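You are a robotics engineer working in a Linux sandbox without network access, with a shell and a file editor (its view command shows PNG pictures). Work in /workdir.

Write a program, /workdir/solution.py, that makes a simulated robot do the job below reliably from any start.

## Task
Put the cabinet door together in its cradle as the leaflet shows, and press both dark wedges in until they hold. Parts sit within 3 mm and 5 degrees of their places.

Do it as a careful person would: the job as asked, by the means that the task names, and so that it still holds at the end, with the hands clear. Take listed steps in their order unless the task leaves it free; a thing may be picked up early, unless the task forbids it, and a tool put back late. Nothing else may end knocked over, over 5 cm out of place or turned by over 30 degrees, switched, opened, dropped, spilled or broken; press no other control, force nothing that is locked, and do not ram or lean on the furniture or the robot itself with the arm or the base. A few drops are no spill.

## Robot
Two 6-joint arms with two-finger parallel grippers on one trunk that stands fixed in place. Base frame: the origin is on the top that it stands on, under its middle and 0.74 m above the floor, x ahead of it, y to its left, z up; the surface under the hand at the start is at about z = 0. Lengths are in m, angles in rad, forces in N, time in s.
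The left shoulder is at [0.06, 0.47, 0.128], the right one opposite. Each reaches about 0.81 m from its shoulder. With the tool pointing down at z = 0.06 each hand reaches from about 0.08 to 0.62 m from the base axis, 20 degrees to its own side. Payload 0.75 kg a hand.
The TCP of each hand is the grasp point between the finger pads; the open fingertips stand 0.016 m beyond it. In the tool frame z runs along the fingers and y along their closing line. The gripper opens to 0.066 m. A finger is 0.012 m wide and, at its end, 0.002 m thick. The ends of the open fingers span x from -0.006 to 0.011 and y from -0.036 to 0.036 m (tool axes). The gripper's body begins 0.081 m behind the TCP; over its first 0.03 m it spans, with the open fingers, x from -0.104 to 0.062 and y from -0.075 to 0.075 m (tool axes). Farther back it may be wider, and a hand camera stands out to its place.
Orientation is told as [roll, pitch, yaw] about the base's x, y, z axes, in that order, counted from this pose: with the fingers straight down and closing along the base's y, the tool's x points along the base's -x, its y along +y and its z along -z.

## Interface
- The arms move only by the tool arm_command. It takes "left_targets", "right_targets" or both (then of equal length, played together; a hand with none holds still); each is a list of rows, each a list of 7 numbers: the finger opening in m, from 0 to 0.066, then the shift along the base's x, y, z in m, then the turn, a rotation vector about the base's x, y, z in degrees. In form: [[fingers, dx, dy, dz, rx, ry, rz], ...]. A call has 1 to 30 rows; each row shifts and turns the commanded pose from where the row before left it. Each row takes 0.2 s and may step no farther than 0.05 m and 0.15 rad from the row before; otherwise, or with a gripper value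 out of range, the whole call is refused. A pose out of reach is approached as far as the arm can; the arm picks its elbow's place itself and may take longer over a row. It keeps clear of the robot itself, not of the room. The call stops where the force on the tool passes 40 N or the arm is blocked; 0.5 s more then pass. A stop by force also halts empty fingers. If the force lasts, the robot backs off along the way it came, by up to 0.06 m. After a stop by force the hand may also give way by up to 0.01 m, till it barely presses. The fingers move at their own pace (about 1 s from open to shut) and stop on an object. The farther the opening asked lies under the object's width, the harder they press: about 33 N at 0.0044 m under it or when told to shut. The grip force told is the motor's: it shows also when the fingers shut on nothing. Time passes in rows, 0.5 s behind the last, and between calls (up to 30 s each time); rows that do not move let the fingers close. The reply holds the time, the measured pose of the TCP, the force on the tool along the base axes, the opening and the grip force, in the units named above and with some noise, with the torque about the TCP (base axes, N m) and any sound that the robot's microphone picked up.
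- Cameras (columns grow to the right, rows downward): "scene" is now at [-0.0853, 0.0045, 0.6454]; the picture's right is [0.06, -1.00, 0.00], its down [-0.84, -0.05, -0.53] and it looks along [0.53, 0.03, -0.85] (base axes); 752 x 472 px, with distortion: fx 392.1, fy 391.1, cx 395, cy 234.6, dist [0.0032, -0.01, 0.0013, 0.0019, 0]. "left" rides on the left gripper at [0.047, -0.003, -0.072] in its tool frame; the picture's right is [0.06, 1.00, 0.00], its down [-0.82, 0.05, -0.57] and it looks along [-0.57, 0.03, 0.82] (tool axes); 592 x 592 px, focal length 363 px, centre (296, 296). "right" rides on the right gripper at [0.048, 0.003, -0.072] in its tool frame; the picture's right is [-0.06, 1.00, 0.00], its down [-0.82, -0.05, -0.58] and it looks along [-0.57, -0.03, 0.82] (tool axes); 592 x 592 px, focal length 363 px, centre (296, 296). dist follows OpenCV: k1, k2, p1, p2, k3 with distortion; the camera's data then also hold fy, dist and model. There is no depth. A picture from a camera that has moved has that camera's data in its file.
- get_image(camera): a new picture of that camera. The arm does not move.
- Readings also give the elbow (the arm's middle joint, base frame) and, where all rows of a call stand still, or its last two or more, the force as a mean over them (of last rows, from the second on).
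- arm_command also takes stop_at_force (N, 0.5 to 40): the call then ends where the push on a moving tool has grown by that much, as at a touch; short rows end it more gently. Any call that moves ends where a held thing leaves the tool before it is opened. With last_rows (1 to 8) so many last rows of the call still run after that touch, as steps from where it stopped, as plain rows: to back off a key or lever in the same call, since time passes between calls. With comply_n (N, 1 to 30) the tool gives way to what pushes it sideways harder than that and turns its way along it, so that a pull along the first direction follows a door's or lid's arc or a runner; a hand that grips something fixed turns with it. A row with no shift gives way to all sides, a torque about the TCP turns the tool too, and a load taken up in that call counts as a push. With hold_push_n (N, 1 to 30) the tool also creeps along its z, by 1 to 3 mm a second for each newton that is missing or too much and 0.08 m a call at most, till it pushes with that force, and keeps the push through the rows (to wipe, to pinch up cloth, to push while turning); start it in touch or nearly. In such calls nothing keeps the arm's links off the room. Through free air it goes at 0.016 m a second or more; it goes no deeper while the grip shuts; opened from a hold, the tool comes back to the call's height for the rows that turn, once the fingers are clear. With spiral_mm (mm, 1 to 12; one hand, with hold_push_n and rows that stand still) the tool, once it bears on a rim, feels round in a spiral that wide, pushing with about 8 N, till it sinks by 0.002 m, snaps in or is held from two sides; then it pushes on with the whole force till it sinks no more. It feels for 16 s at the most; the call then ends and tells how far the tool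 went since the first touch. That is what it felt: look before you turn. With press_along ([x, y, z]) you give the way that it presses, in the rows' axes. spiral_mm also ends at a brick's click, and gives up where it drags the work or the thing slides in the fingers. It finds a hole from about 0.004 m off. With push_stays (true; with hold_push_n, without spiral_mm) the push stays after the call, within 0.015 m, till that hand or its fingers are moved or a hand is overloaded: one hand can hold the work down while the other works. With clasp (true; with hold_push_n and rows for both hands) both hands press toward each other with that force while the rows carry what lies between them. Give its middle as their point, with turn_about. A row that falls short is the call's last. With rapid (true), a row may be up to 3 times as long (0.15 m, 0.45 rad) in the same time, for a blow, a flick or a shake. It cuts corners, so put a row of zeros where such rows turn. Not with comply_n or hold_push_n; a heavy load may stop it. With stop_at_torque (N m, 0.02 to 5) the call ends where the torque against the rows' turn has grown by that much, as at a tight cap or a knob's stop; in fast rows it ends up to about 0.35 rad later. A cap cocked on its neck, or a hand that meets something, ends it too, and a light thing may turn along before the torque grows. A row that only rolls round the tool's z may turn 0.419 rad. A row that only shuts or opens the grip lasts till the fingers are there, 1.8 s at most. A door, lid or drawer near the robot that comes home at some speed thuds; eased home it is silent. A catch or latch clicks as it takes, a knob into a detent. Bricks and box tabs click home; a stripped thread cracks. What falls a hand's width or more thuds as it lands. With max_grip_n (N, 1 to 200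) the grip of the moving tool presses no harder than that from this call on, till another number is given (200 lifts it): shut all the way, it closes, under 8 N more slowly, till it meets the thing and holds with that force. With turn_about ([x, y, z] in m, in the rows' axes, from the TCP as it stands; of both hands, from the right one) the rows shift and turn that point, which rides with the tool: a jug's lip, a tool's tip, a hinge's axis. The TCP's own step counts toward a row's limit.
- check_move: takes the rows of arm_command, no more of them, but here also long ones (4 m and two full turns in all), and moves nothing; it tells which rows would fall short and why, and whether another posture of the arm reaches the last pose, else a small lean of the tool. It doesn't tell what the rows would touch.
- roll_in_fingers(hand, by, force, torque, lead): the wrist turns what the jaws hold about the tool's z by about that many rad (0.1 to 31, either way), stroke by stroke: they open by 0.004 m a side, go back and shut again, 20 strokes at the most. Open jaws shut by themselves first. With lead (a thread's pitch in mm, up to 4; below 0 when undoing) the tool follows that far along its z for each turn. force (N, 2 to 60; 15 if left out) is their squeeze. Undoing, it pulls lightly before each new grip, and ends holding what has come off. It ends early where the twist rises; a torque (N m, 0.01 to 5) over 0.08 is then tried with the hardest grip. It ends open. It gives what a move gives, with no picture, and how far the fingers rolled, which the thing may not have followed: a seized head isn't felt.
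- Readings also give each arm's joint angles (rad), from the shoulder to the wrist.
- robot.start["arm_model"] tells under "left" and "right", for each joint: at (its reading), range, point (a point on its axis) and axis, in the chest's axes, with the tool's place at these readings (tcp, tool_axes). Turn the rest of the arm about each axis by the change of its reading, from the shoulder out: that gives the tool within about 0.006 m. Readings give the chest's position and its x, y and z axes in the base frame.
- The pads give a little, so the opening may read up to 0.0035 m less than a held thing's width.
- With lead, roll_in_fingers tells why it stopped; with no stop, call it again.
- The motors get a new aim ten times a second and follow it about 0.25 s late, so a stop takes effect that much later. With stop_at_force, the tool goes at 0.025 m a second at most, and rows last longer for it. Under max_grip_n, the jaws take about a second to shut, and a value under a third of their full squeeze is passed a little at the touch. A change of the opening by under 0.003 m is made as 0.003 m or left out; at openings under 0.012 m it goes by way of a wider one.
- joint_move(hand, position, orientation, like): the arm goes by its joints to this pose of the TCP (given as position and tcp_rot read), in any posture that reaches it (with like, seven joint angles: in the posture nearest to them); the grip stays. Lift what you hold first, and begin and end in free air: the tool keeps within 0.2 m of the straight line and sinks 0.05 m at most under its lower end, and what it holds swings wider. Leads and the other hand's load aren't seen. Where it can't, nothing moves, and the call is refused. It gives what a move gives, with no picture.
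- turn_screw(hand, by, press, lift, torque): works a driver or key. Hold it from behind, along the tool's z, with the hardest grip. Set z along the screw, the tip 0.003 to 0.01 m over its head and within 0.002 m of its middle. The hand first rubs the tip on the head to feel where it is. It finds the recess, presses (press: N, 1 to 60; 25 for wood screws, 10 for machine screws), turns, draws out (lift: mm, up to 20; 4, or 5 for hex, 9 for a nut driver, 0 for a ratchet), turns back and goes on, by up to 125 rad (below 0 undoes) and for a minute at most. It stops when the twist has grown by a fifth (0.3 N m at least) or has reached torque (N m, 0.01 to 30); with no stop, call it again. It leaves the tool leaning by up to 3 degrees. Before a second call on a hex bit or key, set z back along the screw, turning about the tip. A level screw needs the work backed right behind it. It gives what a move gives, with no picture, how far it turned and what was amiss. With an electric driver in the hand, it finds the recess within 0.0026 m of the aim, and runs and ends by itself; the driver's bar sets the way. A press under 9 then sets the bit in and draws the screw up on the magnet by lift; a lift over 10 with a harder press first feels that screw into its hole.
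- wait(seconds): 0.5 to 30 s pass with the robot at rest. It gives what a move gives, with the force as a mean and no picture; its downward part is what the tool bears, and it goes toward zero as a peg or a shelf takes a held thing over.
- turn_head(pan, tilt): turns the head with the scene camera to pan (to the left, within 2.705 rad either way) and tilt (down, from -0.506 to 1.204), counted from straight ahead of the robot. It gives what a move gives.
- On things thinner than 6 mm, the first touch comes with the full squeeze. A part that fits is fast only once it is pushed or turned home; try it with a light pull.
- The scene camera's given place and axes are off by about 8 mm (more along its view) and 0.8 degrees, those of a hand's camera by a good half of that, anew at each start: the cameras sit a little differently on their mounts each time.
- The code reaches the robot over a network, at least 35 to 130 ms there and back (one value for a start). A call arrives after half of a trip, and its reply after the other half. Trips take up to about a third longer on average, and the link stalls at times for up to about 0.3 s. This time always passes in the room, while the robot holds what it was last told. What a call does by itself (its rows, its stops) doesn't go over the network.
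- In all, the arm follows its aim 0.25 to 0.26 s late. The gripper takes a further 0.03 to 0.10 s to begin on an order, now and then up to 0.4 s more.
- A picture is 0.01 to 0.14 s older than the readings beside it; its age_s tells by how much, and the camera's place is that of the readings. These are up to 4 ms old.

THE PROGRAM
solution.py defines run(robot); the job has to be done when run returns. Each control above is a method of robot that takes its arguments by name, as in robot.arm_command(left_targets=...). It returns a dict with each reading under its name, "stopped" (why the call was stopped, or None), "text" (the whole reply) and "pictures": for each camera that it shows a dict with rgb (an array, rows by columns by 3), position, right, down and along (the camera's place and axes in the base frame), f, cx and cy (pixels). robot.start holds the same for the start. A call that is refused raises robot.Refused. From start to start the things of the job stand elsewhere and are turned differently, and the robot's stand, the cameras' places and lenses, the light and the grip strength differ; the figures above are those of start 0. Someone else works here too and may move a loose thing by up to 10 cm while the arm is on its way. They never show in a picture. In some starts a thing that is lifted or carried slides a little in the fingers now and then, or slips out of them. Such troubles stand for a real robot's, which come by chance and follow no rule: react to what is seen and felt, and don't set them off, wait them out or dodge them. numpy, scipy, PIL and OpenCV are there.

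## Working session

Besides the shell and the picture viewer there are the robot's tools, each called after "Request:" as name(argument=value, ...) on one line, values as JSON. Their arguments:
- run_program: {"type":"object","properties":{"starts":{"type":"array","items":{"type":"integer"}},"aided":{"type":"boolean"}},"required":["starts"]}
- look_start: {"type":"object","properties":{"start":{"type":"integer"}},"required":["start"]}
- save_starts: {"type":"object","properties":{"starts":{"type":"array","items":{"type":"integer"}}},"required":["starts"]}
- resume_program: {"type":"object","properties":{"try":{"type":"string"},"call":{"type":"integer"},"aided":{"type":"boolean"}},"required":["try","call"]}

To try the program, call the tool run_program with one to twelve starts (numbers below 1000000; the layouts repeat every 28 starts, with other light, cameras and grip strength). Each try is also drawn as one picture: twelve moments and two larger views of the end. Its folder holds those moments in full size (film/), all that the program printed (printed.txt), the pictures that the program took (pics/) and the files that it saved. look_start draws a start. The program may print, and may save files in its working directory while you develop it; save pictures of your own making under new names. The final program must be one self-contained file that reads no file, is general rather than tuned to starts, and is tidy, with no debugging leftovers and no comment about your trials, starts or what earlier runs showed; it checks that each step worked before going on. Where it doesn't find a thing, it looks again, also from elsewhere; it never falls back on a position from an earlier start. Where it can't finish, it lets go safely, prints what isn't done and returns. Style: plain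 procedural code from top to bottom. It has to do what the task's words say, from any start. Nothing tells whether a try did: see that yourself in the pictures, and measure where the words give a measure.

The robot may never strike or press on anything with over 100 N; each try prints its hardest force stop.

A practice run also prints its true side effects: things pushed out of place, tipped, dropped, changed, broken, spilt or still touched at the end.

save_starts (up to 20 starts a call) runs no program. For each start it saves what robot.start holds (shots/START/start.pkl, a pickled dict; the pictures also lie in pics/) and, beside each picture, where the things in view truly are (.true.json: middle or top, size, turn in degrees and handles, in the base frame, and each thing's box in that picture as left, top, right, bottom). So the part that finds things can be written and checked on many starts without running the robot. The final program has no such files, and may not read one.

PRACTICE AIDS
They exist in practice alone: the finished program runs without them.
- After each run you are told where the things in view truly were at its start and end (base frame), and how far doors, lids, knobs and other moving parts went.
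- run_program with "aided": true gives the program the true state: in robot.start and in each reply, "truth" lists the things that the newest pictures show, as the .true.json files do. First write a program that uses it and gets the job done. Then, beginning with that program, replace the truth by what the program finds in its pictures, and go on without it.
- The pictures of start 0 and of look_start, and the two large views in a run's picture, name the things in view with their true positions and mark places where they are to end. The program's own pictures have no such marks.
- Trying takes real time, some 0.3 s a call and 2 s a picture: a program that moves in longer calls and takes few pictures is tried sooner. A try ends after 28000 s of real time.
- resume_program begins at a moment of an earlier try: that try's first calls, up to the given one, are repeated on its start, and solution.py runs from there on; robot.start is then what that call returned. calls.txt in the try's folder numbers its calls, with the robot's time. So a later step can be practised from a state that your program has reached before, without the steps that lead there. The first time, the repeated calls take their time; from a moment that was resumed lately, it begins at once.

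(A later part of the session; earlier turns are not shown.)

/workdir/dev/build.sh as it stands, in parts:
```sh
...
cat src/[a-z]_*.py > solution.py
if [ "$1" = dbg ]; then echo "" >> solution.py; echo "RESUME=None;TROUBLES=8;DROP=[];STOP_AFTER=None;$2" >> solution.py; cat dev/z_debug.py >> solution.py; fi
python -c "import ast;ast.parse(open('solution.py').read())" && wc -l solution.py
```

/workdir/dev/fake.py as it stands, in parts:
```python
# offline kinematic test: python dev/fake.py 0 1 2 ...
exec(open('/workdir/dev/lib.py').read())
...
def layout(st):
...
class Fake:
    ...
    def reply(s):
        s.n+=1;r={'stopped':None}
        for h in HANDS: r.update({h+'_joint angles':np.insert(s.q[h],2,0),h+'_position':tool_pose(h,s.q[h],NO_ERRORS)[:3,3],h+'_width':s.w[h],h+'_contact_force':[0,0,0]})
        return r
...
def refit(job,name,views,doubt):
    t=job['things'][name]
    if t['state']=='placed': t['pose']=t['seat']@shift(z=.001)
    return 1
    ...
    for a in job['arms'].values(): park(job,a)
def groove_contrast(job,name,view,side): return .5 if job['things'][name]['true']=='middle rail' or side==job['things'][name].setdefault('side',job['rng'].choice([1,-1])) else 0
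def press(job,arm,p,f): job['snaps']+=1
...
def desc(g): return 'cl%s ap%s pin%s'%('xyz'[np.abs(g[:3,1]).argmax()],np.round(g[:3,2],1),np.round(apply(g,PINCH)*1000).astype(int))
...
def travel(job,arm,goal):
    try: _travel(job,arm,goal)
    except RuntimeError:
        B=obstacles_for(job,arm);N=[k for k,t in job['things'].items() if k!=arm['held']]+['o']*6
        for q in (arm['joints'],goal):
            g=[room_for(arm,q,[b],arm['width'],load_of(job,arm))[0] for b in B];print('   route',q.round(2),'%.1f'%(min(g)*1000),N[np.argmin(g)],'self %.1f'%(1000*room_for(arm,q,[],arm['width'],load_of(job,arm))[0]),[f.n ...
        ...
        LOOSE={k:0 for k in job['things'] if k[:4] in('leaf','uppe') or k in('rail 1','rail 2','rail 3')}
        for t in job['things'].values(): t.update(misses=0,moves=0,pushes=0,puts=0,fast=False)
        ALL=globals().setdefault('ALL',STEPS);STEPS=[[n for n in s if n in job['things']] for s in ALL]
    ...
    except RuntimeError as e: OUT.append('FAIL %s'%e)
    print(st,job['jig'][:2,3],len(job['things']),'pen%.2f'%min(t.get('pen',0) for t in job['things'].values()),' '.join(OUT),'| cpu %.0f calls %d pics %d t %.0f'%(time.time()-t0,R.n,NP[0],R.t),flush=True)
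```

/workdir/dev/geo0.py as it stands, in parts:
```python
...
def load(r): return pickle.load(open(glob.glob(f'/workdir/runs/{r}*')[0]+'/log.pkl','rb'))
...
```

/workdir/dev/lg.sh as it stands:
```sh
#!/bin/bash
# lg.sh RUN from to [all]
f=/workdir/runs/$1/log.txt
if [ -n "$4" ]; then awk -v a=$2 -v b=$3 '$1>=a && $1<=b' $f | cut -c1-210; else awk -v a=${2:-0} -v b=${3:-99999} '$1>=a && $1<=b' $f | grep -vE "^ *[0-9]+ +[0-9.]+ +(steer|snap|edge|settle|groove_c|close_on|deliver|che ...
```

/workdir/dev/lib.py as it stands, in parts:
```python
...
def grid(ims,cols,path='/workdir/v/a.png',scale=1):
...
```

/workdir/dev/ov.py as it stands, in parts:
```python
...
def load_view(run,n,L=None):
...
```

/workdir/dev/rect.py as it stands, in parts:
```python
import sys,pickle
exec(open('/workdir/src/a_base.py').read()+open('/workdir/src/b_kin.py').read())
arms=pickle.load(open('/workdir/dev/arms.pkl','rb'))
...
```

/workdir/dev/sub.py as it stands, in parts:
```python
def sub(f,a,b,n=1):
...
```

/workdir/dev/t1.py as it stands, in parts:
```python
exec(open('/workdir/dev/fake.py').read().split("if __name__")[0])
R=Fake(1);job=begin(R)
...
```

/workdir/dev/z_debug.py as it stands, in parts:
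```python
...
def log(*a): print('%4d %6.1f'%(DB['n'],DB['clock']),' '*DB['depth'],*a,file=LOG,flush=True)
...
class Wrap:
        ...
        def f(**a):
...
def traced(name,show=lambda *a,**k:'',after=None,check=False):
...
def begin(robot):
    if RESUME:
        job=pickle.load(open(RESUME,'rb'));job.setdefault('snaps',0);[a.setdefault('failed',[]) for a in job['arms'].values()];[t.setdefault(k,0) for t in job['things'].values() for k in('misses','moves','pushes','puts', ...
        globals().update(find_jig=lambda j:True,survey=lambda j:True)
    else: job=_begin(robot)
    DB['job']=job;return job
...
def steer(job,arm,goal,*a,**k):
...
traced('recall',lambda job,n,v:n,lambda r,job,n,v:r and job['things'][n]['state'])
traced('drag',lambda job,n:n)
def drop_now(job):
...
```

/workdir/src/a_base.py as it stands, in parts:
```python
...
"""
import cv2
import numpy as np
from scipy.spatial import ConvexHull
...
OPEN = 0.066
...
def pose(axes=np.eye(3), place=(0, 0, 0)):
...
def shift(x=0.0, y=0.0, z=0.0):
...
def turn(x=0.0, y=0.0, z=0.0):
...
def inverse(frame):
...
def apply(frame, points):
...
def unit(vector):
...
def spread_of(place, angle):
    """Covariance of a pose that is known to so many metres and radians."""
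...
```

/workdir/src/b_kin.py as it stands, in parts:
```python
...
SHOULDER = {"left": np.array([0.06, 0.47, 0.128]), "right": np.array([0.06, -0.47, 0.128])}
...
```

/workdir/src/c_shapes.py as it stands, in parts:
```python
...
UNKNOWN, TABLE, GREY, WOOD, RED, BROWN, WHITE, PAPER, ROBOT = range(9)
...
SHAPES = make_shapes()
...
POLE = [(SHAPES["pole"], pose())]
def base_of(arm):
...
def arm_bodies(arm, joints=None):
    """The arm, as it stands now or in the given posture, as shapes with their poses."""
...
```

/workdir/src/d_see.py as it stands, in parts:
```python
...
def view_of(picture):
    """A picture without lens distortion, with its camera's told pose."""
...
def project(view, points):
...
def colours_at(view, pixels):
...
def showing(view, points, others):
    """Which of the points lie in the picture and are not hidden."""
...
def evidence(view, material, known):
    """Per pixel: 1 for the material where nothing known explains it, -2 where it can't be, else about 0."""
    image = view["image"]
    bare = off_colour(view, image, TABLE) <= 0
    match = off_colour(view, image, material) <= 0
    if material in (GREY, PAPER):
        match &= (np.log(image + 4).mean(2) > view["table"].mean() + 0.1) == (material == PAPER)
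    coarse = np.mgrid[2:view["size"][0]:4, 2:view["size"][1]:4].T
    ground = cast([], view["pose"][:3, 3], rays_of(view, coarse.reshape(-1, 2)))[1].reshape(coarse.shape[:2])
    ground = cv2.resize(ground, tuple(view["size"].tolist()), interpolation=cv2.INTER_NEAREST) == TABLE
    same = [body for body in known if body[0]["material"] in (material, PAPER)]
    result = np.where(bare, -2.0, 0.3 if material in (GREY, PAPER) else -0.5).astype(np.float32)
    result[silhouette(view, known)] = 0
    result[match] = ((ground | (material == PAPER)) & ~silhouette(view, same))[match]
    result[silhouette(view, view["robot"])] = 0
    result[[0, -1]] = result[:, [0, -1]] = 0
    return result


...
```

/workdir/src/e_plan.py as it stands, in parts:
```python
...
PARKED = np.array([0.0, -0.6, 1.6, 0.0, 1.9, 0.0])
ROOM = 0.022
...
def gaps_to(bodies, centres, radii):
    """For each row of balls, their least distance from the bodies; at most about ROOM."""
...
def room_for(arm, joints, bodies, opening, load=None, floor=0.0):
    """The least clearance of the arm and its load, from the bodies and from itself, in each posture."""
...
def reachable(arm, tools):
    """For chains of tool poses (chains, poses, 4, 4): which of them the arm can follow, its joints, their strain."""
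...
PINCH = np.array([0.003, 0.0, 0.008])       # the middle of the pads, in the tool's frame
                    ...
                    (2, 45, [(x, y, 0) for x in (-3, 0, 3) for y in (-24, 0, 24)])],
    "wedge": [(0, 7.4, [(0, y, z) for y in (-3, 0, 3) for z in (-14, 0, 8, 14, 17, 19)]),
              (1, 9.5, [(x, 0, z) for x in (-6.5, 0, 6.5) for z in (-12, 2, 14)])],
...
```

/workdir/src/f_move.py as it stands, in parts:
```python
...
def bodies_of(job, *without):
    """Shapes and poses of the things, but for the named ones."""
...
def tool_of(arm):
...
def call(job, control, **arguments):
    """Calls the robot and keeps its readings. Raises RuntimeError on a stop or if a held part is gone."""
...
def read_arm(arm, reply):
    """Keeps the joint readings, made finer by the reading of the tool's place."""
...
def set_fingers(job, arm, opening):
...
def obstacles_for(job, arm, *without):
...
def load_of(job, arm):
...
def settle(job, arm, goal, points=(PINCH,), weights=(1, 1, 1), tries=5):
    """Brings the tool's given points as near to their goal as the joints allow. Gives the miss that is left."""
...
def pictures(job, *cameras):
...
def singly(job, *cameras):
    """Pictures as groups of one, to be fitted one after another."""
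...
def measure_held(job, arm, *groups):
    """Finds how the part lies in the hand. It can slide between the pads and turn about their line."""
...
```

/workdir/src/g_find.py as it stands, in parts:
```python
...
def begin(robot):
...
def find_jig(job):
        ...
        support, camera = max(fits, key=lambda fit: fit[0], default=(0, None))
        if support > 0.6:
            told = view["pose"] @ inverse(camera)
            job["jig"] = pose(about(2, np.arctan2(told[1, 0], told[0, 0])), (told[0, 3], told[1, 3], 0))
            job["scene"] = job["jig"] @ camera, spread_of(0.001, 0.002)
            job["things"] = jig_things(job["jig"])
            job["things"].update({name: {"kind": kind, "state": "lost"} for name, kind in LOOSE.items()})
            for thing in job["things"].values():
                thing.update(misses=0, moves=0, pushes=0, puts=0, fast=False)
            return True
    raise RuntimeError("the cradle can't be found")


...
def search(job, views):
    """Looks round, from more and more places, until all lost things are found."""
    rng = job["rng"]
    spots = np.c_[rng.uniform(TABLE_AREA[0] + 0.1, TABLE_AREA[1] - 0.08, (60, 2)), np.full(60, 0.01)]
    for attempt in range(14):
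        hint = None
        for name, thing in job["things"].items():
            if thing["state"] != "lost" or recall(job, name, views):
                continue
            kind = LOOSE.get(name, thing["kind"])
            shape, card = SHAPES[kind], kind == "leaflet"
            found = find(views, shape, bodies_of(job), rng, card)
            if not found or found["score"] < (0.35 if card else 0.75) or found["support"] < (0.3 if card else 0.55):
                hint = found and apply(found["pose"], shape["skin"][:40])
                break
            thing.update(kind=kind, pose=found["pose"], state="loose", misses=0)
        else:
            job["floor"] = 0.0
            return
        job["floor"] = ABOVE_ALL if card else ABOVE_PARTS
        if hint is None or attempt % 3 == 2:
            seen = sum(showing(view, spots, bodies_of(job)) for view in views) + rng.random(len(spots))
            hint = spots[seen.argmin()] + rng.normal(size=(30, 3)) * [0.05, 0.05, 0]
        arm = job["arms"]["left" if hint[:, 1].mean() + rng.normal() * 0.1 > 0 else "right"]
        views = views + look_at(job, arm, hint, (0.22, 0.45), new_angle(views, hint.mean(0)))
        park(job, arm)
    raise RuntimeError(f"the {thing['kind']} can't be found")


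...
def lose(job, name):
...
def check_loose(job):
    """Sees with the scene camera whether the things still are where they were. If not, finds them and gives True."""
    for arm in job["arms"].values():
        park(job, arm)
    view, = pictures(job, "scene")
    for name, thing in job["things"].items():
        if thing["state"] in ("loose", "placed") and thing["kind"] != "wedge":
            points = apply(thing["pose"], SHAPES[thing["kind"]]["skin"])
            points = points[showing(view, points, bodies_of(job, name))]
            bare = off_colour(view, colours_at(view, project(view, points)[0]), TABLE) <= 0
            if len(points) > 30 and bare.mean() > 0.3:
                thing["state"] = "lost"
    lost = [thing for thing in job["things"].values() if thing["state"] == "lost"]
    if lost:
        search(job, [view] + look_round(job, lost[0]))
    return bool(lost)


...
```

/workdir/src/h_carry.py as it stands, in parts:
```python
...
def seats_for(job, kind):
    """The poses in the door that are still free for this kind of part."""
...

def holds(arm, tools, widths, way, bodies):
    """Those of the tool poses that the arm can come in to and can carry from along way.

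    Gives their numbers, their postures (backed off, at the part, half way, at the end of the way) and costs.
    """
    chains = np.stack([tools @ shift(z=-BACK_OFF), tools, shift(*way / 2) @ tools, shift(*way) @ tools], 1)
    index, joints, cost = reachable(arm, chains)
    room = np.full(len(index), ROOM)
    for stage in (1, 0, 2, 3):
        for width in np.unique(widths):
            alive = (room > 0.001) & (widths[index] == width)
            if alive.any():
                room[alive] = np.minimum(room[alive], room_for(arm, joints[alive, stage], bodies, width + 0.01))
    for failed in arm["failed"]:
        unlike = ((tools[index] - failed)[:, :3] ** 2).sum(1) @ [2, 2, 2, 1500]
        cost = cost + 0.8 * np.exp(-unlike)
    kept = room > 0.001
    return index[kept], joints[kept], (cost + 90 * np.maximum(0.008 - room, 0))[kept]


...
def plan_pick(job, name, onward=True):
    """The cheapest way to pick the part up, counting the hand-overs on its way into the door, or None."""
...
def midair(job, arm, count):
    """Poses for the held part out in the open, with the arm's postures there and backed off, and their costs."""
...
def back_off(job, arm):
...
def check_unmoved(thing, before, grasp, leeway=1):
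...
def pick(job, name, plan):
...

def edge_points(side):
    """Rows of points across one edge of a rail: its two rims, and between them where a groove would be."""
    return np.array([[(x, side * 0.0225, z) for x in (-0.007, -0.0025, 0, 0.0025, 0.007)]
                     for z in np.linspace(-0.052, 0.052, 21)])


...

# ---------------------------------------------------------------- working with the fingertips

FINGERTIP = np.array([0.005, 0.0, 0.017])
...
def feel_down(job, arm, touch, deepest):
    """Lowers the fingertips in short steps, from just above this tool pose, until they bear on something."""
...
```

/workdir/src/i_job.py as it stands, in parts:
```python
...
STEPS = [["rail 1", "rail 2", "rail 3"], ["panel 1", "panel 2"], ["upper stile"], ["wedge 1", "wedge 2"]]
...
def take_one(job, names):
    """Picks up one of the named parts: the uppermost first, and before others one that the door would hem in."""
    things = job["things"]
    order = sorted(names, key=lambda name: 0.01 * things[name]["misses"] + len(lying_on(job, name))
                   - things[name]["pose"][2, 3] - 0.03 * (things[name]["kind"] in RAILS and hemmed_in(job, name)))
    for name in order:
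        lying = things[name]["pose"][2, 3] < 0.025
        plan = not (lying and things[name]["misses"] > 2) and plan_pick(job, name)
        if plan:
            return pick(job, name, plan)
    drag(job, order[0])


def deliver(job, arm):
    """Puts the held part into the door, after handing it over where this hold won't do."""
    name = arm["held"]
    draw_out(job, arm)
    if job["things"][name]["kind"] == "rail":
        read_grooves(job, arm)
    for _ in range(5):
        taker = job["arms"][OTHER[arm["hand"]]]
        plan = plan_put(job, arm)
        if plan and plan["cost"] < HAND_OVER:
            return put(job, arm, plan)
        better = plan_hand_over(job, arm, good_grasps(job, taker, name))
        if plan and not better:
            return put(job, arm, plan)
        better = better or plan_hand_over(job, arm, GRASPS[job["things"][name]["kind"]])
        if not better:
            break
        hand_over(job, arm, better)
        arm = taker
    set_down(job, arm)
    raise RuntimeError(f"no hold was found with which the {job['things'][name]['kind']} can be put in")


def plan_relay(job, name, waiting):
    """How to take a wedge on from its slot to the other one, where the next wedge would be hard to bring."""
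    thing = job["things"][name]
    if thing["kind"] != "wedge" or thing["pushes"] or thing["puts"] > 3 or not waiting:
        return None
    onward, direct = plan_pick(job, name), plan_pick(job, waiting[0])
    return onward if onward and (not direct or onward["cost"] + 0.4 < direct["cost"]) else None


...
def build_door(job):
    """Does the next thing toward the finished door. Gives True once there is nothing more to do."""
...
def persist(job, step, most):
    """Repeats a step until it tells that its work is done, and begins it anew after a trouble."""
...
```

```bash
cd /workdir; cp solution.py v/sol_015.py; dev/lg.sh 015_start29 860 1000 | cut -c1-170 | head -50; for r in 20 27 34; do echo == $r; dev/lg.sh 015_start$r | grep -E "TROUBLE|TEXT|STOP|wiggle|drag|push_home|set_down" | cut -c1-100 | tr '\n' ';' | cut -c1-900; done; ls runs/015_start29/film
```

```text
860 pick wedge 2 left clx ap[-0.  -0.8 -0.6] pin[ 0  0 19] cost 0.7
865 refit wedge 2 1 864:s0.00 w0.00 n0 865:s0.81 w0.75 n33 moved [0.3 0.2 -0.2|-0.1 0.1 0.2] seat [0.5 0.3 1.1|-0.2 0.1 0.2]
875 -> width 0.0061
879 refit wedge 2 1 878:s0.00 w0.00 n0 879:s0.87 w0.79 n43 moved [-0.1 -1.6 2.1|-0.8 0.1 0.5] seat [2.0 1.2 44.4|-1.0 -0.3 1.0]
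879 put wedge 2 left seat [314.23 195.71 215.5 ] cost 0.0
888 refit wedge 2 1 886:s0.85 w0.75 n43 884:s0.80 w0.59 n51 moved [-0.1 0.3 -0.5|2.0 -0.2 0.1] seat [2.4 1.5 46.1|0.9 -0.9 1.1]
897 refit wedge 2 1 896:s0.81 w0.60 n50 moved [0.2 0.4 0.2|0.1 -0.4 -0.1] seat [1.1 -0.1 32.9|0.2 -0.4 0.2]
903 refit wedge 2 1 902:s0.72 w0.52 n22 moved [-0.0 -0.2 0.2|0.2 0.0 0.0] seat [0.2 -1.3 14.6|0.7 0.0 -0.1]
911 refit wedge 2 1 909:s0.92 w0.72 n71 moved [0.4 0.3 0.5|-0.2 0.0 0.0] seat [0.4 0.3 1.0|-0.2 0.0 0.0]
911 push_home wedge 2
926 refit wedge 2 1 923:s0.84 w0.60 n54 moved [0.1 0.3 -0.0|-0.3 0.0 0.0] seat [0.1 0.3 1.0|-0.3 0.0 0.0]
931 TEXT heard: snap
931 press [  0.   0. -15.] moved [-0.0 -0.2 -0.8|0.2 0.2 0.1] F [-1.  0. 14.]
932 press [  0.   0. -24.] moved [-0.0 -0.1 -0.1|0.1 0.1 -0.0] F [-0.  1. 19.]
933 press [  0   0 -30] moved [0.2 0.1 -0.1|-0.0 -0.0 0.0] F [ 0. -0. 25.]
934 press [  0   0 -30] moved [-0.3 0.1 0.0|0.1 0.0 -0.0] F [-2.  1. 24.]
935 press [  0.   0. -30.] moved [0.0 -0.0 -0.0|0.0 0.0 0.0] F [-0.  0. 25.]
936 press [ 0.  0. -9.] moved [-0.1 -0.0 0.2|-0.0 0.0 -0.0] F [-2.  0. 12.]
941 refit wedge 2 1 939:s0.84 w0.61 n52 moved [0.1 0.3 -0.6|-0.1 0.0 0.0] seat [0.1 0.3 -0.1|-0.1 0.0 0.0]
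948 take_one ['wedge 1']
948 drag wedge 1
948 TROUBLE the wedge lies where the fingers can't take it
950 take_one ['wedge 1']
950 drag wedge 1
950 TROUBLE the wedge lies where the fingers can't take it
952 take_one ['wedge 1']
952 drag wedge 1
952 TROUBLE the wedge lies where the fingers can't take it
954 take_one ['wedge 1']
954 drag wedge 1
954 TROUBLE the wedge lies where the fingers can't take it
956 take_one ['wedge 1']
956 drag wedge 1
956 TROUBLE the wedge lies where the fingers can't take it
958 take_one ['wedge 1']
958 drag wedge 1
958 TROUBLE the wedge lies where the fingers can't take it
960 take_one ['wedge 1']
960 drag wedge 1
960 TROUBLE the wedge lies where the fingers can't take it
960 end
== 20
83 set_down ;517 wiggle 16.0;519 wiggle 12.0;521 wiggle 12.0;702 wiggle 25.9;714 push_home wedge 1;736 TEXT heard: snap;834 push_home wedge 2;857 TEXT heard: snap;
== 27
564 wiggle 11.6;700 push_home wedge 1;723 TEXT heard: snap;796 push_home wedge 2;813 TEXT heard: snap;
== 34
473 wiggle 122.9;475 wiggle 121.7;682 push_home wedge 1;706 TEXT heard: snap;782 push_home wedge 2;802 TEXT heard: snap;
00_0s.png
01_299s.png
02_526s.png
03_637s.png
04_751s.png
05_855s.png
06_913s.png
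07_970s.png
08_1031s.png
09_1060s.png
10_1075s.png
11_1085s.png
```

```bash
cd /workdir; export OMP_NUM_THREADS=1; dev/lg.sh 015_start29 660 860 | grep -vE "refit|press" | cut -c1-170 | head -40; python - <<'E'
import pickle,numpy as np
j=pickle.load(open('runs/015_start29/ck_0958.pkl','rb'));print(j['things']['wedge 1']['pose'].round(3), j['things']['wedge block']['pose'][:3,3])
L=pickle.load(open('runs/015_start29/log.pkl','rb'));print([(v['n'],v['camera']) for v in L['views'] if 740<v['n']<800])
E
python dev/ov.py 015_start29 "wedge 1" 958 -raw
```

```text
661 put wedge 1 right seat [ 312.67 -141.29  215.5 ] cost 0.0
662 TROUBLE the wedge slipped out of the hand
663 STOPPED joint_move stopped (right hand): the held thing left the tool; the commanded pose is now the measured one
663 TROUBLE a move was stopped: stopped (right hand): the held thing left the tool; the commanded pose is now the measured one
678 recall wedge 1
678 -> False
678 find wedge
678 -> None
684 recall wedge 1
684 -> False
684 find wedge
684 -> score 0.88 s0.00 w0.02 n29 [365.46  78.08  69.35]
688 recall wedge 1
688 -> False
688 find wedge
688 -> score 0.89 s0.56 w0.35 n70 [304.16 -95.22 108.58]
690 take_one ['wedge 1', 'wedge 2']
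690 pick wedge 2 right clx ap[ 0.  -0.1 -1. ] pin[ 0  0 14] cost 0.3
707 -> width 0.0061
711 put wedge 2 right seat [ 312.67 -141.29  215.5 ] cost 0.0
749 pick wedge 2 left clx ap[ 0.   0.8 -0.6] pin[ 0  0 19] cost 0.8
764 -> width 0.0061
768 put wedge 2 left seat [314.23 195.71 215.5 ] cost 0.0
806 pick wedge 2 left clx ap[-0.  -0.9 -0.5] pin[ 0  0 19] cost 0.7
821 -> width 0.0061
825 put wedge 2 left seat [314.23 195.71 215.5 ] cost 0.1
845 wiggle 25.4
846 -> [24.98]
860 pick wedge 2 left clx ap[-0.  -0.8 -0.6] pin[ 0  0 19] cost 0.7
[[ 0.806 -0.586 -0.079  0.304]
 [ 0.592  0.799  0.106 -0.095]
 [ 0.001 -0.132  0.991  0.109]
 [ 0.     0.     0.     1.   ]] [ 0.24701577 -0.28248907  0.        ]
[(745, 'left'), (746, 'right'), (747, 'scene'), (753, 'scene'), (754, 'left'), (767, 'scene'), (768, 'left'), (778, 'right'), (780, 'left'), (782, 'scene'), (789, 'right'), (790, 'scene'), (795, 'right'), (796, 'scene')]
```

View /workdir/v/a.png

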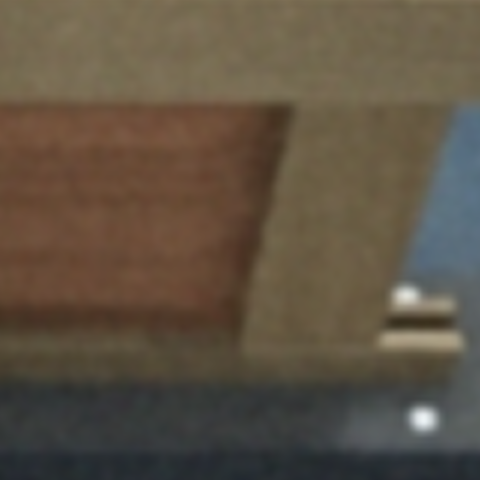

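```bash
cd /workdir; export OMP_NUM_THREADS=1; cat dev/lib.py | head -30; cat > /tmp/w.py <<'E'
exec(open('/workdir/dev/ov.py').read().split("if __name__")[0])
run='015_start29';L=pickle.load(open(f'/workdir/runs/{run}/log.pkl','rb'))
ns=[v['n'] for v in L['views'] if 662<v['n']<690];print(ns)
V=[load_view(run,n,L) for n in ns];known=bodies_of({'things':V[0]['things']},'wedge 1')
P=np.array([[.203,-.266,.004]]);ims=[];ev=[]
for v in V[:5]:
    px,d=project(v,P);print(v['n'],v['camera'],px,d,v.get('fitted'))
    e=evidence(v,BROWN,known)
    c=np.clip(px[0].astype(int),40,v['size']-41)
    print(np.round(colours_at(v,px)),np.round(np.log(colours_at(v,px)+4)-v['table'],2))
    ims.append(cv2.resize(np.clip(v['image'][c[1]-40:c[1]+40,c[0]-40:c[0]+40],0,255).astype(np.uint8),(240,240)))
    ev.append(cv2.resize(np.dstack([np.clip((e[c[1]-40:c[1]+40,c[0]-40:c[0]+40]+2)*85,0,255).astype(np.uint8)]*3),(240,240),interpolation=0))
grid(ims+ev,len(ims))
E
python /tmp/w.py
```

```text
import sys,pickle,glob,json,time,os
SRC=sorted(glob.glob('/workdir/src/[a-z]_*.py'))
for f in SRC: exec(compile(open(f).read(),f,'exec'),globals())
np.set_printoptions(precision=3,suppress=True,linewidth=200)
def grid(ims,cols,path='/workdir/v/a.png',scale=1):
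    h=max(i.shape[0] for i in ims);w=max(i.shape[1] for i in ims);rows=(len(ims)+cols-1)//cols
    o=np.zeros((rows*h,cols*w,3),np.uint8)
    for k,i in enumerate(ims): o[k//cols*h:k//cols*h+i.shape[0],k%cols*w:k%cols*w+i.shape[1]]=i
    cv2.imwrite(path,cv2.resize(o,None,fx=scale,fy=scale,interpolation=cv2.INTER_AREA)[...,::-1])
def truth_of(st): return json.load(open(f'/workdir/shots/{st}/pics/000_scene.true.json'))['things']
def cradle_of(truth):
    low=[t for t in truth if t['name']=='lower stile']
    c=low[0]['centre'] if low else np.round(np.mean([t['centre'] for t in truth if 'panel' in t['name']],0)-[.051,-.33,0],3)
    return shift(c[0],c[1])
def true_bodies(truth):
    C=cradle_of(truth);b={k:(SHAPES[k],C@shift(*v)) for k,v in JIG.items()}
    for i,t in enumerate(truth):
        k={'upper stile':'upper stile','end rail':'rail','middle rail':'rail','raised panel':'panel','dark wedge':'wedge','door leaflet':'leaflet'}.get(t['name'])
        R=rotation([0,0,np.radians(t['yaw']+90)])@rotation([0,np.radians(t['tilt'] if t['tilt']>5 else 0),0]);c=list(t['centre'])
        if k=='leaflet': c[2]=0
        if k: b[k+str(i)]=(SHAPES[k],pose(R,c))
    return b
def outline(im,C,f,c,bodies,col=(0,255,0)):
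    for sh,T in bodies:
        for s in sh['solids']:
            X=apply(inverse(C)@T,s)
            if (X[:,2]<.005).any(): continue
            cv2.polylines(im,[cv2.convexHull(np.clip((X[:,:2]/X[:,2:]*f+c),-3000,3000).astype(np.int32))],True,col,1)
    return im
def dots(view,bodies,numbers,scale=1):
[667, 671, 677, 682, 687]
667 scene [[534.941 288.488]] [0.691] True
[[102.  87.  79.]] [[ 0.07 -0.3  -0.53]]
671 left [[232.569 172.506]] [0.516] True
[[101.  78.  62.]] [[-0.03 -0.49 -0.84]]
677 right [[258.61   67.238]] [0.373] True
[[124. 103.  92.]] [[ 0.06 -0.33 -0.58]]
682 left [[419.788 345.284]] [0.636] True
[[112.  95.  73.]] [[ 0.12 -0.25 -0.63]]
687 left [[149.881 154.31 ]] [0.658] True
[[55. 43. 34.]] [[-0.59 -1.04 -1.37]]
```

View /workdir/v/a.png

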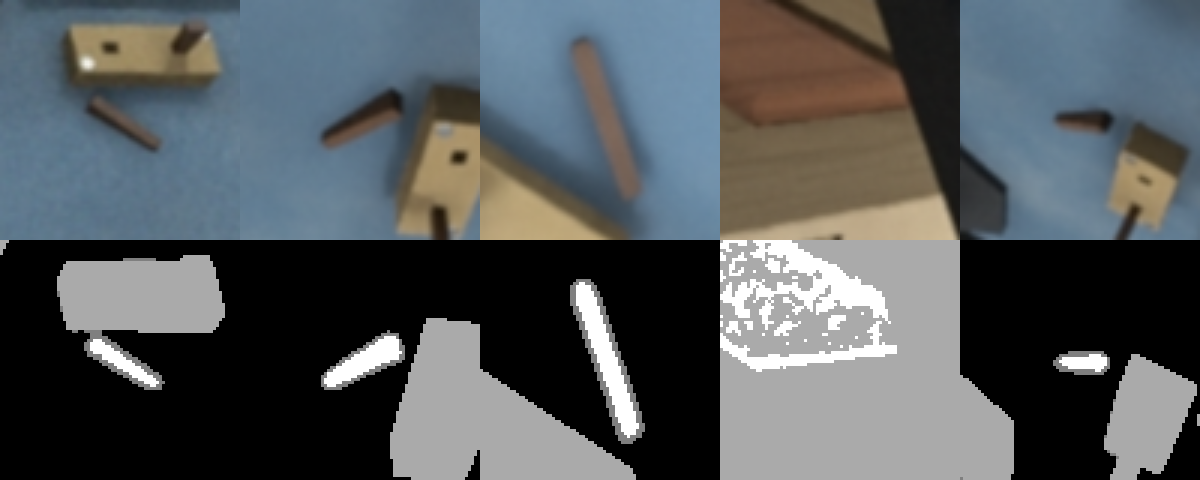

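```bash
cd /workdir
python - <<'E'
exec(open('dev/sub.py').read())
sub('src/d_see.py','''    same = [body for body in known if body[0]["material"] in (material, PAPER)]
''','''    alike = (RED, BROWN, PAPER) if material in (RED, BROWN) else (material, PAPER)
    same = [body for body in known if body[0]["material"] in alike]
''')
sub('src/e_plan.py','''for y in (-3, 0, 3) for z in (-14, 0, 8, 14, 17, 19)]''','''for y in (-6, -3, 0, 3, 6) for z in (-14, 0, 8, 14, 17, 19)]''')
sub('src/i_job.py','''    if thing["kind"] != "wedge" or thing["pushes"] or thing["puts"] > 3 or not waiting:
        return None
    onward, direct = plan_pick(job, name), plan_pick(job, waiting[0])
    return onward if onward and (not direct or onward["cost"] + 0.4 < direct["cost"]) else None''','''    if thing["kind"] != "wedge" or thing["pushes"] or not waiting:
        return None
    onward, direct = plan_pick(job, name), plan_pick(job, waiting[0])
    if not onward or (direct and direct["cost"] < onward["cost"] + 0.4):
        return None
    places = [frame[:3, 3] for frame in (thing["seat"], seats_for(job, "wedge")[0])]
    nearer = [np.argmin(np.linalg.norm(np.subtract(places, point), axis=1))
              for point in (job["things"][waiting[0]]["pose"][:3, 3], SHOULDER[onward["arm"]["hand"]])]
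    return onward if nearer == [0, 1] else None''')
# grooves of rail and stile
s=open('src/h_carry.py').read()
a=s.index('def edge_points');b=s.index('# ---------------------------------------------------------------- working with the fingertips')
s=s[:a]+'''# ---------------------------------------------------------------- telling the grooved edges

def edge_points(kind, side):
    """Rows of points across one edge of a rail or stile: its two rims, and between them where a groove would be."""
    runs = np.linspace(-0.052, 0.052, 21)
    if kind == "upper stile":
        runs = np.sign(runs + 0.001) * (0.025 + 2 * np.abs(runs))
    points = np.array([[(x, side * 0.0225, run) for x in (-0.007, -0.0025, 0, 0.0025, 0.007)] for run in runs])
    return points[..., [0, 2, 1]] if kind == "upper stile" else points


def show_edge(job, arm, points):
    """Turns this edge of the held part to the scene camera, and gives the picture."""
    frames, joints, cost = midair(job, arm, 12000)
    sights = np.einsum("nij,ni->nj", frames[:, :3, :3], job["scene"][0][:3, 3] - frames[:, :3, 3])
    far = np.linalg.norm(sights, axis=1)
    sights /= far[:, None]
    facing = sights @ unit(points.mean((0, 1)))
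    cost = cost + 4 * far + 3 * np.abs(np.abs(sights[:, 0]) - 0.45) + 9 * np.maximum(0.6 - facing, 0)
    best = np.argsort(cost)[:250]
    best = best[room_for(arm, joints[best, 0], obstacles_for(job, arm), arm["width"], load_of(job, arm)) > ROOM]
    if not len(best):
        raise RuntimeError("the part can't be turned to the camera")
    for k in best:
        view = {**job["scene lens"], "pose": job["scene"][0], "robot": arm_bodies(arm, joints[k, 0])}
        shown = showing(view, apply(frames[k], points).reshape(-1, 3), []).reshape(-1, 5).all(1)
        cost[k] += 10 * max(0.55 - shown.mean(), 0)
    travel(job, arm, joints[best[cost[best].argmin()], 0])
    views = pictures(job, "scene")
    measure_held(job, arm, views)
    return views[0]


def groove_contrast(job, name, view, points):
    """How much the middle of this edge differs in brightness from its rims."""
    points = apply(job["things"][name]["pose"], points.reshape(-1, 3))
    shown = showing(view, points, bodies_of(job, name)).reshape(-1, 5).all(1)
    light = np.log(colours_at(view, project(view, points)[0]).mean(1) + 4).reshape(-1, 5)[shown]
    if len(light) < 5:
        return None
    light = np.median(light - light[:, [0, 4]].mean(1, keepdims=True), 0)
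    return np.abs(light[1:4]).max() - abs(light[0])


def read_grooves(job, arm):
    """Finds out which edges of the held part have a groove: that tells the rails apart, and a stile's underside."""
    name = arm["held"]
    thing, grooved = job["things"][name], {}
    for side in (1, -1):
        points = edge_points(thing["kind"], side)
        for _ in range(4):
            contrast = groove_contrast(job, name, show_edge(job, arm, points), points)
            if contrast is not None and not 0.12 < contrast < 0.3:
                grooved[side] = contrast >= 0.3
                break
    stile, both = thing["kind"] == "upper stile", all(grooved.values())
    kind = "upper stile" if stile else "middle rail" if both else "end rail"
    if len(grooved) < 2 or not any(grooved.values()) or (stile and both) or not seats_for(job, kind):
        raise RuntimeError(f"the {thing['kind']}'s grooves can't be made out")
    if not grooved[-1 if stile else 1]:
        arm["grip"] = arm["grip"] @ (turn(y=np.pi) if stile else turn(z=np.pi))
    thing.update(kind=kind, pose=tool_of(arm) @ arm["grip"], tumbled=False)


'''+s[b:]
s+='''

def plan_scoop(job, name):
    """How to get one finger under the rim of a fallen panel, which is too wide for the jaws; or None."""
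    frame = job["things"][name]["pose"]
    up = np.array([np.sign(frame[2, 0]), 0, 0])
    options = []
    for inward, half in (((0, 0, 1), 0.068), ((0, 0, -1), 0.068), ((0, 1, 0), 0.0605), ((0, -1, 0), 0.0605)):
        for roll, pitch, depth, opening in itertools.product(
                (1, -1), np.radians((0, 10, 20, 29, 33)), (0.008, 0.014, 0.025, 0.045), (0.035, OPEN)):
            rim = pose(np.array([np.cross(roll * up, inward), roll * up, inward]).T, -half * np.array(inward))
            grasp = rim @ shift(*[0, 0, depth] - FINGERTIP)
            under = rim @ turn(x=roll * pitch) @ shift(*[0, roll * (opening / 2 - 0.0006), depth] - FINGERTIP)
            outside = shift(*np.multiply(inward, -depth - 0.015)) @ under
            raised = under @ shift(y=roll * max(2 * half * np.sin(pitch) - opening / 2, 0))
            chain = frame @ np.array([shift(*0.035 * up) @ outside, outside, under, raised])
            options.append({"tools": np.array([*chain, shift(z=0.065) @ chain[-1]]), "opening": opening, "grasp": grasp,
                            "cost": pitch - 40 * depth + 0.5 * abs(inward[1])})
    plans = []
    for arm in job["arms"].values():
        for index, joints, cost in zip(*reachable(arm, np.array([option["tools"] for option in options]))):
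            option = options[index]
            room = room_for(arm, joints, bodies_of(job, name), option["opening"], floor=-0.003).min()
            if room > 0.002:
                cost += option["cost"] + shunned(arm, option["tools"][2:3])[0]
                plans.append({**option, "arm": arm, "joints": joints, "cost": cost})
    return min(plans, key=lambda plan: plan["cost"], default=None)


def scoop(job, name, plan):
    """Slides the lower finger under the panel's rim, tips the panel up with it and shuts the jaws."""
    arm, thing = plan["arm"], job["things"][name]
    thing["misses"] += 1
    arm["failed"].append(plan["tools"][2])
    set_fingers(job, arm, plan["opening"])
    travel(job, arm, plan["joints"][0])
    before = thing["pose"]
    if refit(job, name, singly(job, "scene", arm["hand"]), spread_of(0.002, 0.015)) < 1:
        lose(job, name)
    check_unmoved(thing, before, plan["grasp"])
    above, outside, under, raised, lifted = thing["pose"] @ inverse(before) @ plan["tools"]
    if min(apply(outside, FINGERTIP + [0, side * plan["opening"] / 2, 0])[2] for side in (1, -1)) < 0.007:
        feel_down(job, arm, outside, 0.008)
        under, raised = shift(z=tool_of(arm)[2, 3] - outside[2, 3] - 0.001) @ np.array([under, raised])
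    else:
        settle(job, arm, outside)
    steer(job, arm, under)
    steer(job, arm, under @ shift(z=0.002))
    steer(job, arm, raised)
    set_fingers(job, arm, 0)
    call(job, "wait", seconds=0.5)
    if arm["width"] < 0.004:
        set_fingers(job, arm, plan["opening"])
        back_off(job, arm)
        lose(job, name)
    arm["failed"].pop()
    arm.update(held=name, grip=inverse(plan["grasp"]))
    thing.update(state="held", misses=0)
    steer(job, arm, lifted)
    measure_held(job, arm, *singly(job, arm["hand"], "scene"))
'''
open('src/h_carry.py','w').write(s)
sub('src/a_base.py','import cv2\n','import itertools\n\nimport cv2\n')
sub('src/h_carry.py','''    for failed in arm["failed"]:
        unlike = ((tools[index] - failed)[:, :3] ** 2).sum(1) @ [2, 2, 2, 1500]
        cost = cost + 0.8 * np.exp(-unlike)
    kept = room > 0.001
    return index[kept], joints[kept], (cost + 90 * np.maximum(0.008 - room, 0))[kept]''','''    kept = room > 0.001
    return index[kept], joints[kept], (cost + shunned(arm, tools[index]) + 90 * np.maximum(0.008 - room, 0))[kept]''')
sub('src/h_carry.py','''def holds(arm,''','''def shunned(arm, tools):
    """A cost for tool poses that are like those in which this arm has failed."""
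    unlike = [((tools - failed)[:, :3] ** 2).sum(1) @ [2, 2, 2, 1500] for failed in arm["failed"]]
    return 0.8 * np.exp(-np.reshape(unlike, (len(unlike), len(tools)))).sum(0)


def holds(arm,''')
sub('src/i_job.py','''        if plan:
            return pick(job, name, plan)
    drag''','''        if plan:
            return pick(job, name, plan)
        plan = things[name]["kind"] == "panel" and things[name]["misses"] < 5 and plan_scoop(job, name)
        if plan:
            return scoop(job, name, plan)
    drag''')
sub('src/i_job.py','''    if job["things"][name]["kind"] == "rail":
''','''    if job["things"][name]["kind"] == "rail" or (name == "upper stile" and job["things"][name]["tumbled"]):
''')
sub('src/g_find.py','''pose=found["pose"], state="loose", misses=0)''','''pose=found["pose"], state="loose", misses=0)''')
sub('src/g_find.py','''puts=0, fast=False)''','''puts=0, fast=False, tumbled=False)''')
sub('src/f_move.py','''                thing["state"] = "lost"
                raise''','''                thing.update(state="lost", tumbled=True)
                raise''')
sub('src/g_find.py','''            thing.update(kind=kind, pose=found["pose"], state="loose", misses=0)
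''','''            thing.update(kind=kind, pose=found["pose"], state="loose", misses=0)
            thing["tumbled"] |= found["pose"][2, 2] < 0.9
''')
sub('dev/fake.py',"puts=0,fast=False)","puts=0,fast=False,tumbled=False)")
sub('dev/fake.py',"def groove_contrast(job,name,view,side): return","def groove_contrast(job,name,view,pts):\n  side=np.sign(pts.mean((0,1)).sum())\n  if name=='upper stile': return .5*(side<0)\n  return")
sub('dev/z_debug.py',"'puts','fast')","'puts','fast','tumbled')")
sub('dev/z_debug.py',"traced('drag',lambda job,n:n)","traced('drag',lambda job,n:n);traced('scoop',lambda job,n,p:'%s %s %s cost %.1f open %.3f'%(n,p['arm']['hand'],desc(p['grasp']),p['cost'],p['opening']),lambda r,job,n,p:p['arm']['width'])")
E
cat > dev/fdrop.py <<'E'
# offline: dropped part recovery. python dev/fdrop.py kind n seed
import sys;KIND,N,SEED=sys.argv[1],int(sys.argv[2]),int(sys.argv[3])
exec(open('/workdir/dev/fake.py').read().split("if __name__")[0])
_sc=scoop
def scoop(job,n,p): job['robot'].next_width=.0062;OUT.append('S%s%.1f(%s)'%(p['arm']['hand'][0],p['cost'],np.round(apply(p['grasp'],PINCH)*1000).astype(int)));_sc(job,n,p)
rng=np.random.default_rng(SEED)
for it in range(N):
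    st=int(rng.choice([1,1,6,14,7,20,22]));OUT=[];t0=time.time()
    R=Fake(st);job=begin(R);job['jig'],job['things']=layout(st);job['scene']=(view_of(R.start['pictures']['scene'])['pose'],None);th=job['things']
    for t in th.values(): t.update(misses=0,moves=0,pushes=0,puts=0,fast=False,tumbled=False)
    for a in job['arms'].values(): R.q[a['hand']]=PARKED.copy();read_arm(a,R.reply());a['aim']=PARKED.copy()
    job['floor']=0
    name={'wedge':'wedge 2','panel':'panel 2','stile':'upper stile'}[KIND]
    for names in STEPS:
        for n in names:
            if n==name: break
            if n not in th: th[n]=dict(th['rail 1'])
            ss=seats_for(job,th[n]['kind']);s=ss[0];th[n].update(pose=s,seat=s,state='placed',fast=True)
        else: continue
        break
    t=th[name];shape=SHAPES[t['kind']];home=t['pose'][:3,3].copy()
    while True:
        rest=[turn(y=np.pi/2),turn(y=-np.pi/2),turn(x=np.pi/2+.0624),turn(x=-np.pi/2-.0624)][rng.integers(4 if KIND=='wedge' else 2)]
        T=turn(z=rng.uniform(-np.pi,np.pi))@rest if KIND!='stile' else turn(z=rng.normal()*.2)@t['pose']@rest
        T[:3,3]=home+rng.normal(size=3)*(.1 if KIND=='panel' else .06 if KIND=='wedge' else .03);T[2,3]=-(T[2,:3]@np.vstack(shape['solids']).T).min()
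        P=apply(T,shape['points'])
        if gaps_to(bodies_of(job,name)+POLE+[base_of(a) for a in job['arms'].values()],P[None],np.zeros(len(P)))[0]>.002 and P[:,1].min()>-.57: break
    t.update(pose=T,tumbled=True)
    def step(job):
        return t['state']=='placed' or build_door(job)
    ok=persist(job,step,8)
    print(st,(T[:3,3]).round(3),' '.join(OUT),'' if ok else 'FAIL','| cpu %.0f'%(time.time()-t0),flush=True)
E
export OMP_NUM_THREADS=1 OPENBLAS_NUM_THREADS=1; (timeout 500 python dev/fdrop.py wedge 14 0 > v/f1.txt 2>&1 & timeout 500 python dev/fdrop.py panel 14 0 > v/f2.txt 2>&1; wait); cat v/f1.txt v/f2.txt | uniq -c | cut -c5-190
```

```text
  1 20 [ 0.202 -0.442  0.007] R(2.8) <15 L> [wed -0.17 0.0] v4  | cpu 4
  1 20 [ 0.206 -0.347  0.004] R(2.1) [wed -0.17 0.2] v6  | cpu 4
  1 6 [ 0.139 -0.365  0.007] {drag [-0.03  0.08  0.  ]} R(2.2) [wed -0.17 0.1] v4  | cpu 8
  1 7 [ 0.074 -0.261  0.004] R(2.2) [wed -0.17 0.3] v6  | cpu 4
  1 Trouble: no hold was found with which the wedge can be put in.
  1 22 [ 0.231 -0.316  0.007] R(6.9) <12 L> <9 R> <13 L> <18 R> <12 L> {down wedge 2 [ 0.18 -0.06  0.02]} R(0.3) [wed -0.17 0.0] v6  | cpu 18
  1 6 [ 0.221 -0.424  0.004] R(2.8) [wed -0.17 0.1] v4  | cpu 4
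  1 1 [ 0.21  -0.328  0.004] R(2.0) [wed -0.17 0.2] v6  | cpu 4
  1 22 [ 0.213 -0.294  0.007] R(1.3) [wed -0.17 0.1] v4  | cpu 4
  1 7 [ 0.153 -0.232  0.007] R(2.8) <17 L> [wed -0.17 0.0] v6  | cpu 4
  1 1 [ 0.185 -0.379  0.007] R(1.2) [wed -0.17 0.1] v4  | cpu 3
  1 1 [ 0.205 -0.201  0.004] R(1.7) [wed -0.17 0.0] v6  | cpu 4
  1 1 [ 0.206 -0.287  0.007] R(2.0) [wed -0.17 0.6] v10  | cpu 4
  1 6 [ 0.136 -0.3    0.004] R(2.2) [wed -0.17 0.2] v6  | cpu 4
  1 Trouble: no hold was found with which the wedge can be put in.
  1 22 [ 0.165 -0.387  0.004] R(6.5) <14 L> <14 R> <12 L> <15 R> <12 L> {down wedge 2 [0.18 0.1  0.01]} R(0.4) [wed -0.17 0.1] v6  | cpu 19
  1 20 [ 0.426 -0.151  0.008] R(0.4) {down upper stile [0.15 0.05 0.02]} {drag [0.   0.03 0.  ]} {drag [ 0.   -0.03  0.  ]} {drag [0.   0.03 0.  ]} {drag [ 0.   -0.03  0.  ]} {drag [0.  
  1 1 [ 0.555 -0.343  0.008] Sr0.5([ 0 56  2]) <32 L> <8 R> [pan -0.07 0.1] v14  | cpu 3
  1    route [ 0.  -0.6  1.6  0.   1.9  0. ] 32.0 cradle self 32.0 ['deliver', 'hand_over', 'hand_over']
  1    route [ 1.52  0.39  1.81  0.31 -1.22 -2.61] 8.6 panel 2 self 32.0 ['deliver', 'hand_over', 'hand_over']
  1 Trouble: no free way for the left arm.
  1 22 [ 0.54  -0.356  0.008] Sr0.5([  0 -56  -2]) <32 <32 L> <12 R> [pan -0.07 0.0] v4  | cpu 10
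  1 1 [ 0.517 -0.47   0.008] Sr0.0([ 0 -2 63]) <32 L> <15 R> [pan -0.07 0.1] v14  | cpu 4
  1 7 [ 0.457 -0.46   0.008] Sr0.5([ 0 56  2]) <32 L> <14 R> [pan -0.07 0.0] v4  | cpu 4
  1 6 [ 0.559 -0.385  0.008] Sr0.0([ 0  2 63]) <32 L> <16 R> [pan -0.07 0.0] v4  | cpu 4
  1 7 [-0.092 -0.304  0.008] Sr0.4([ 0 -2 63]) <32 L> <12 R> [pan -0.07 0.0] v4  | cpu 4
  1 22 [ 0.534 -0.401  0.008] {drag [ 0.04 -0.04  0.  ]} Sr0.0([ 0 -2 63]) <32 L> <12 R> [pan -0.07 0.0] v4  | cpu 8
  1 6 [ 0.499 -0.367  0.008] Sr0.5([  0 -56   2]) <32 L> <12 R> [pan -0.07 0.0] v4  | cpu 4
  1 6 [ 0.455 -0.45   0.008] Sr0.0([ 0  2 63]) <24 L> <12 R> [pan -0.07 0.0] v4  | cpu 4
  1 20 [ 0.409 -0.442  0.008] R(0.4) {down upper stile [0.15 0.05 0.02]} Sr-0.0([  0   2 -63]) <32 L> <12 R> [pan -0.07 0.0] v4  | cpu 8
  1    route [ 0.  -0.6  1.6  0.   1.9  0. ] 32.0 cradle self 32.0 ['deliver', 'hand_over', 'hand_over']
  1    route [ 1.52  0.39  1.81  0.31 -1.22 -2.61] 8.6 panel 2 self 32.0 ['deliver', 'hand_over', 'hand_over']
  1 Trouble: no free way for the left arm.
  1 22 [ 0.538 -0.372  0.008] Sr0.5([  0 -56  -2]) <32 <32 L> <12 R> [pan -0.07 0.0] v4  | cpu 6
  1 1 [ 0.523 -0.395  0.008] Sr-0.0([  0   2 -63]) <32 L> <15 R> [pan -0.07 0.1] v14  | cpu 3
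  1 1 [ 0.277 -0.473  0.008] Sr0.4([ 0  2 63]) <32 L> <14 R> [pan -0.07 0.1] v14  | cpu 3
```

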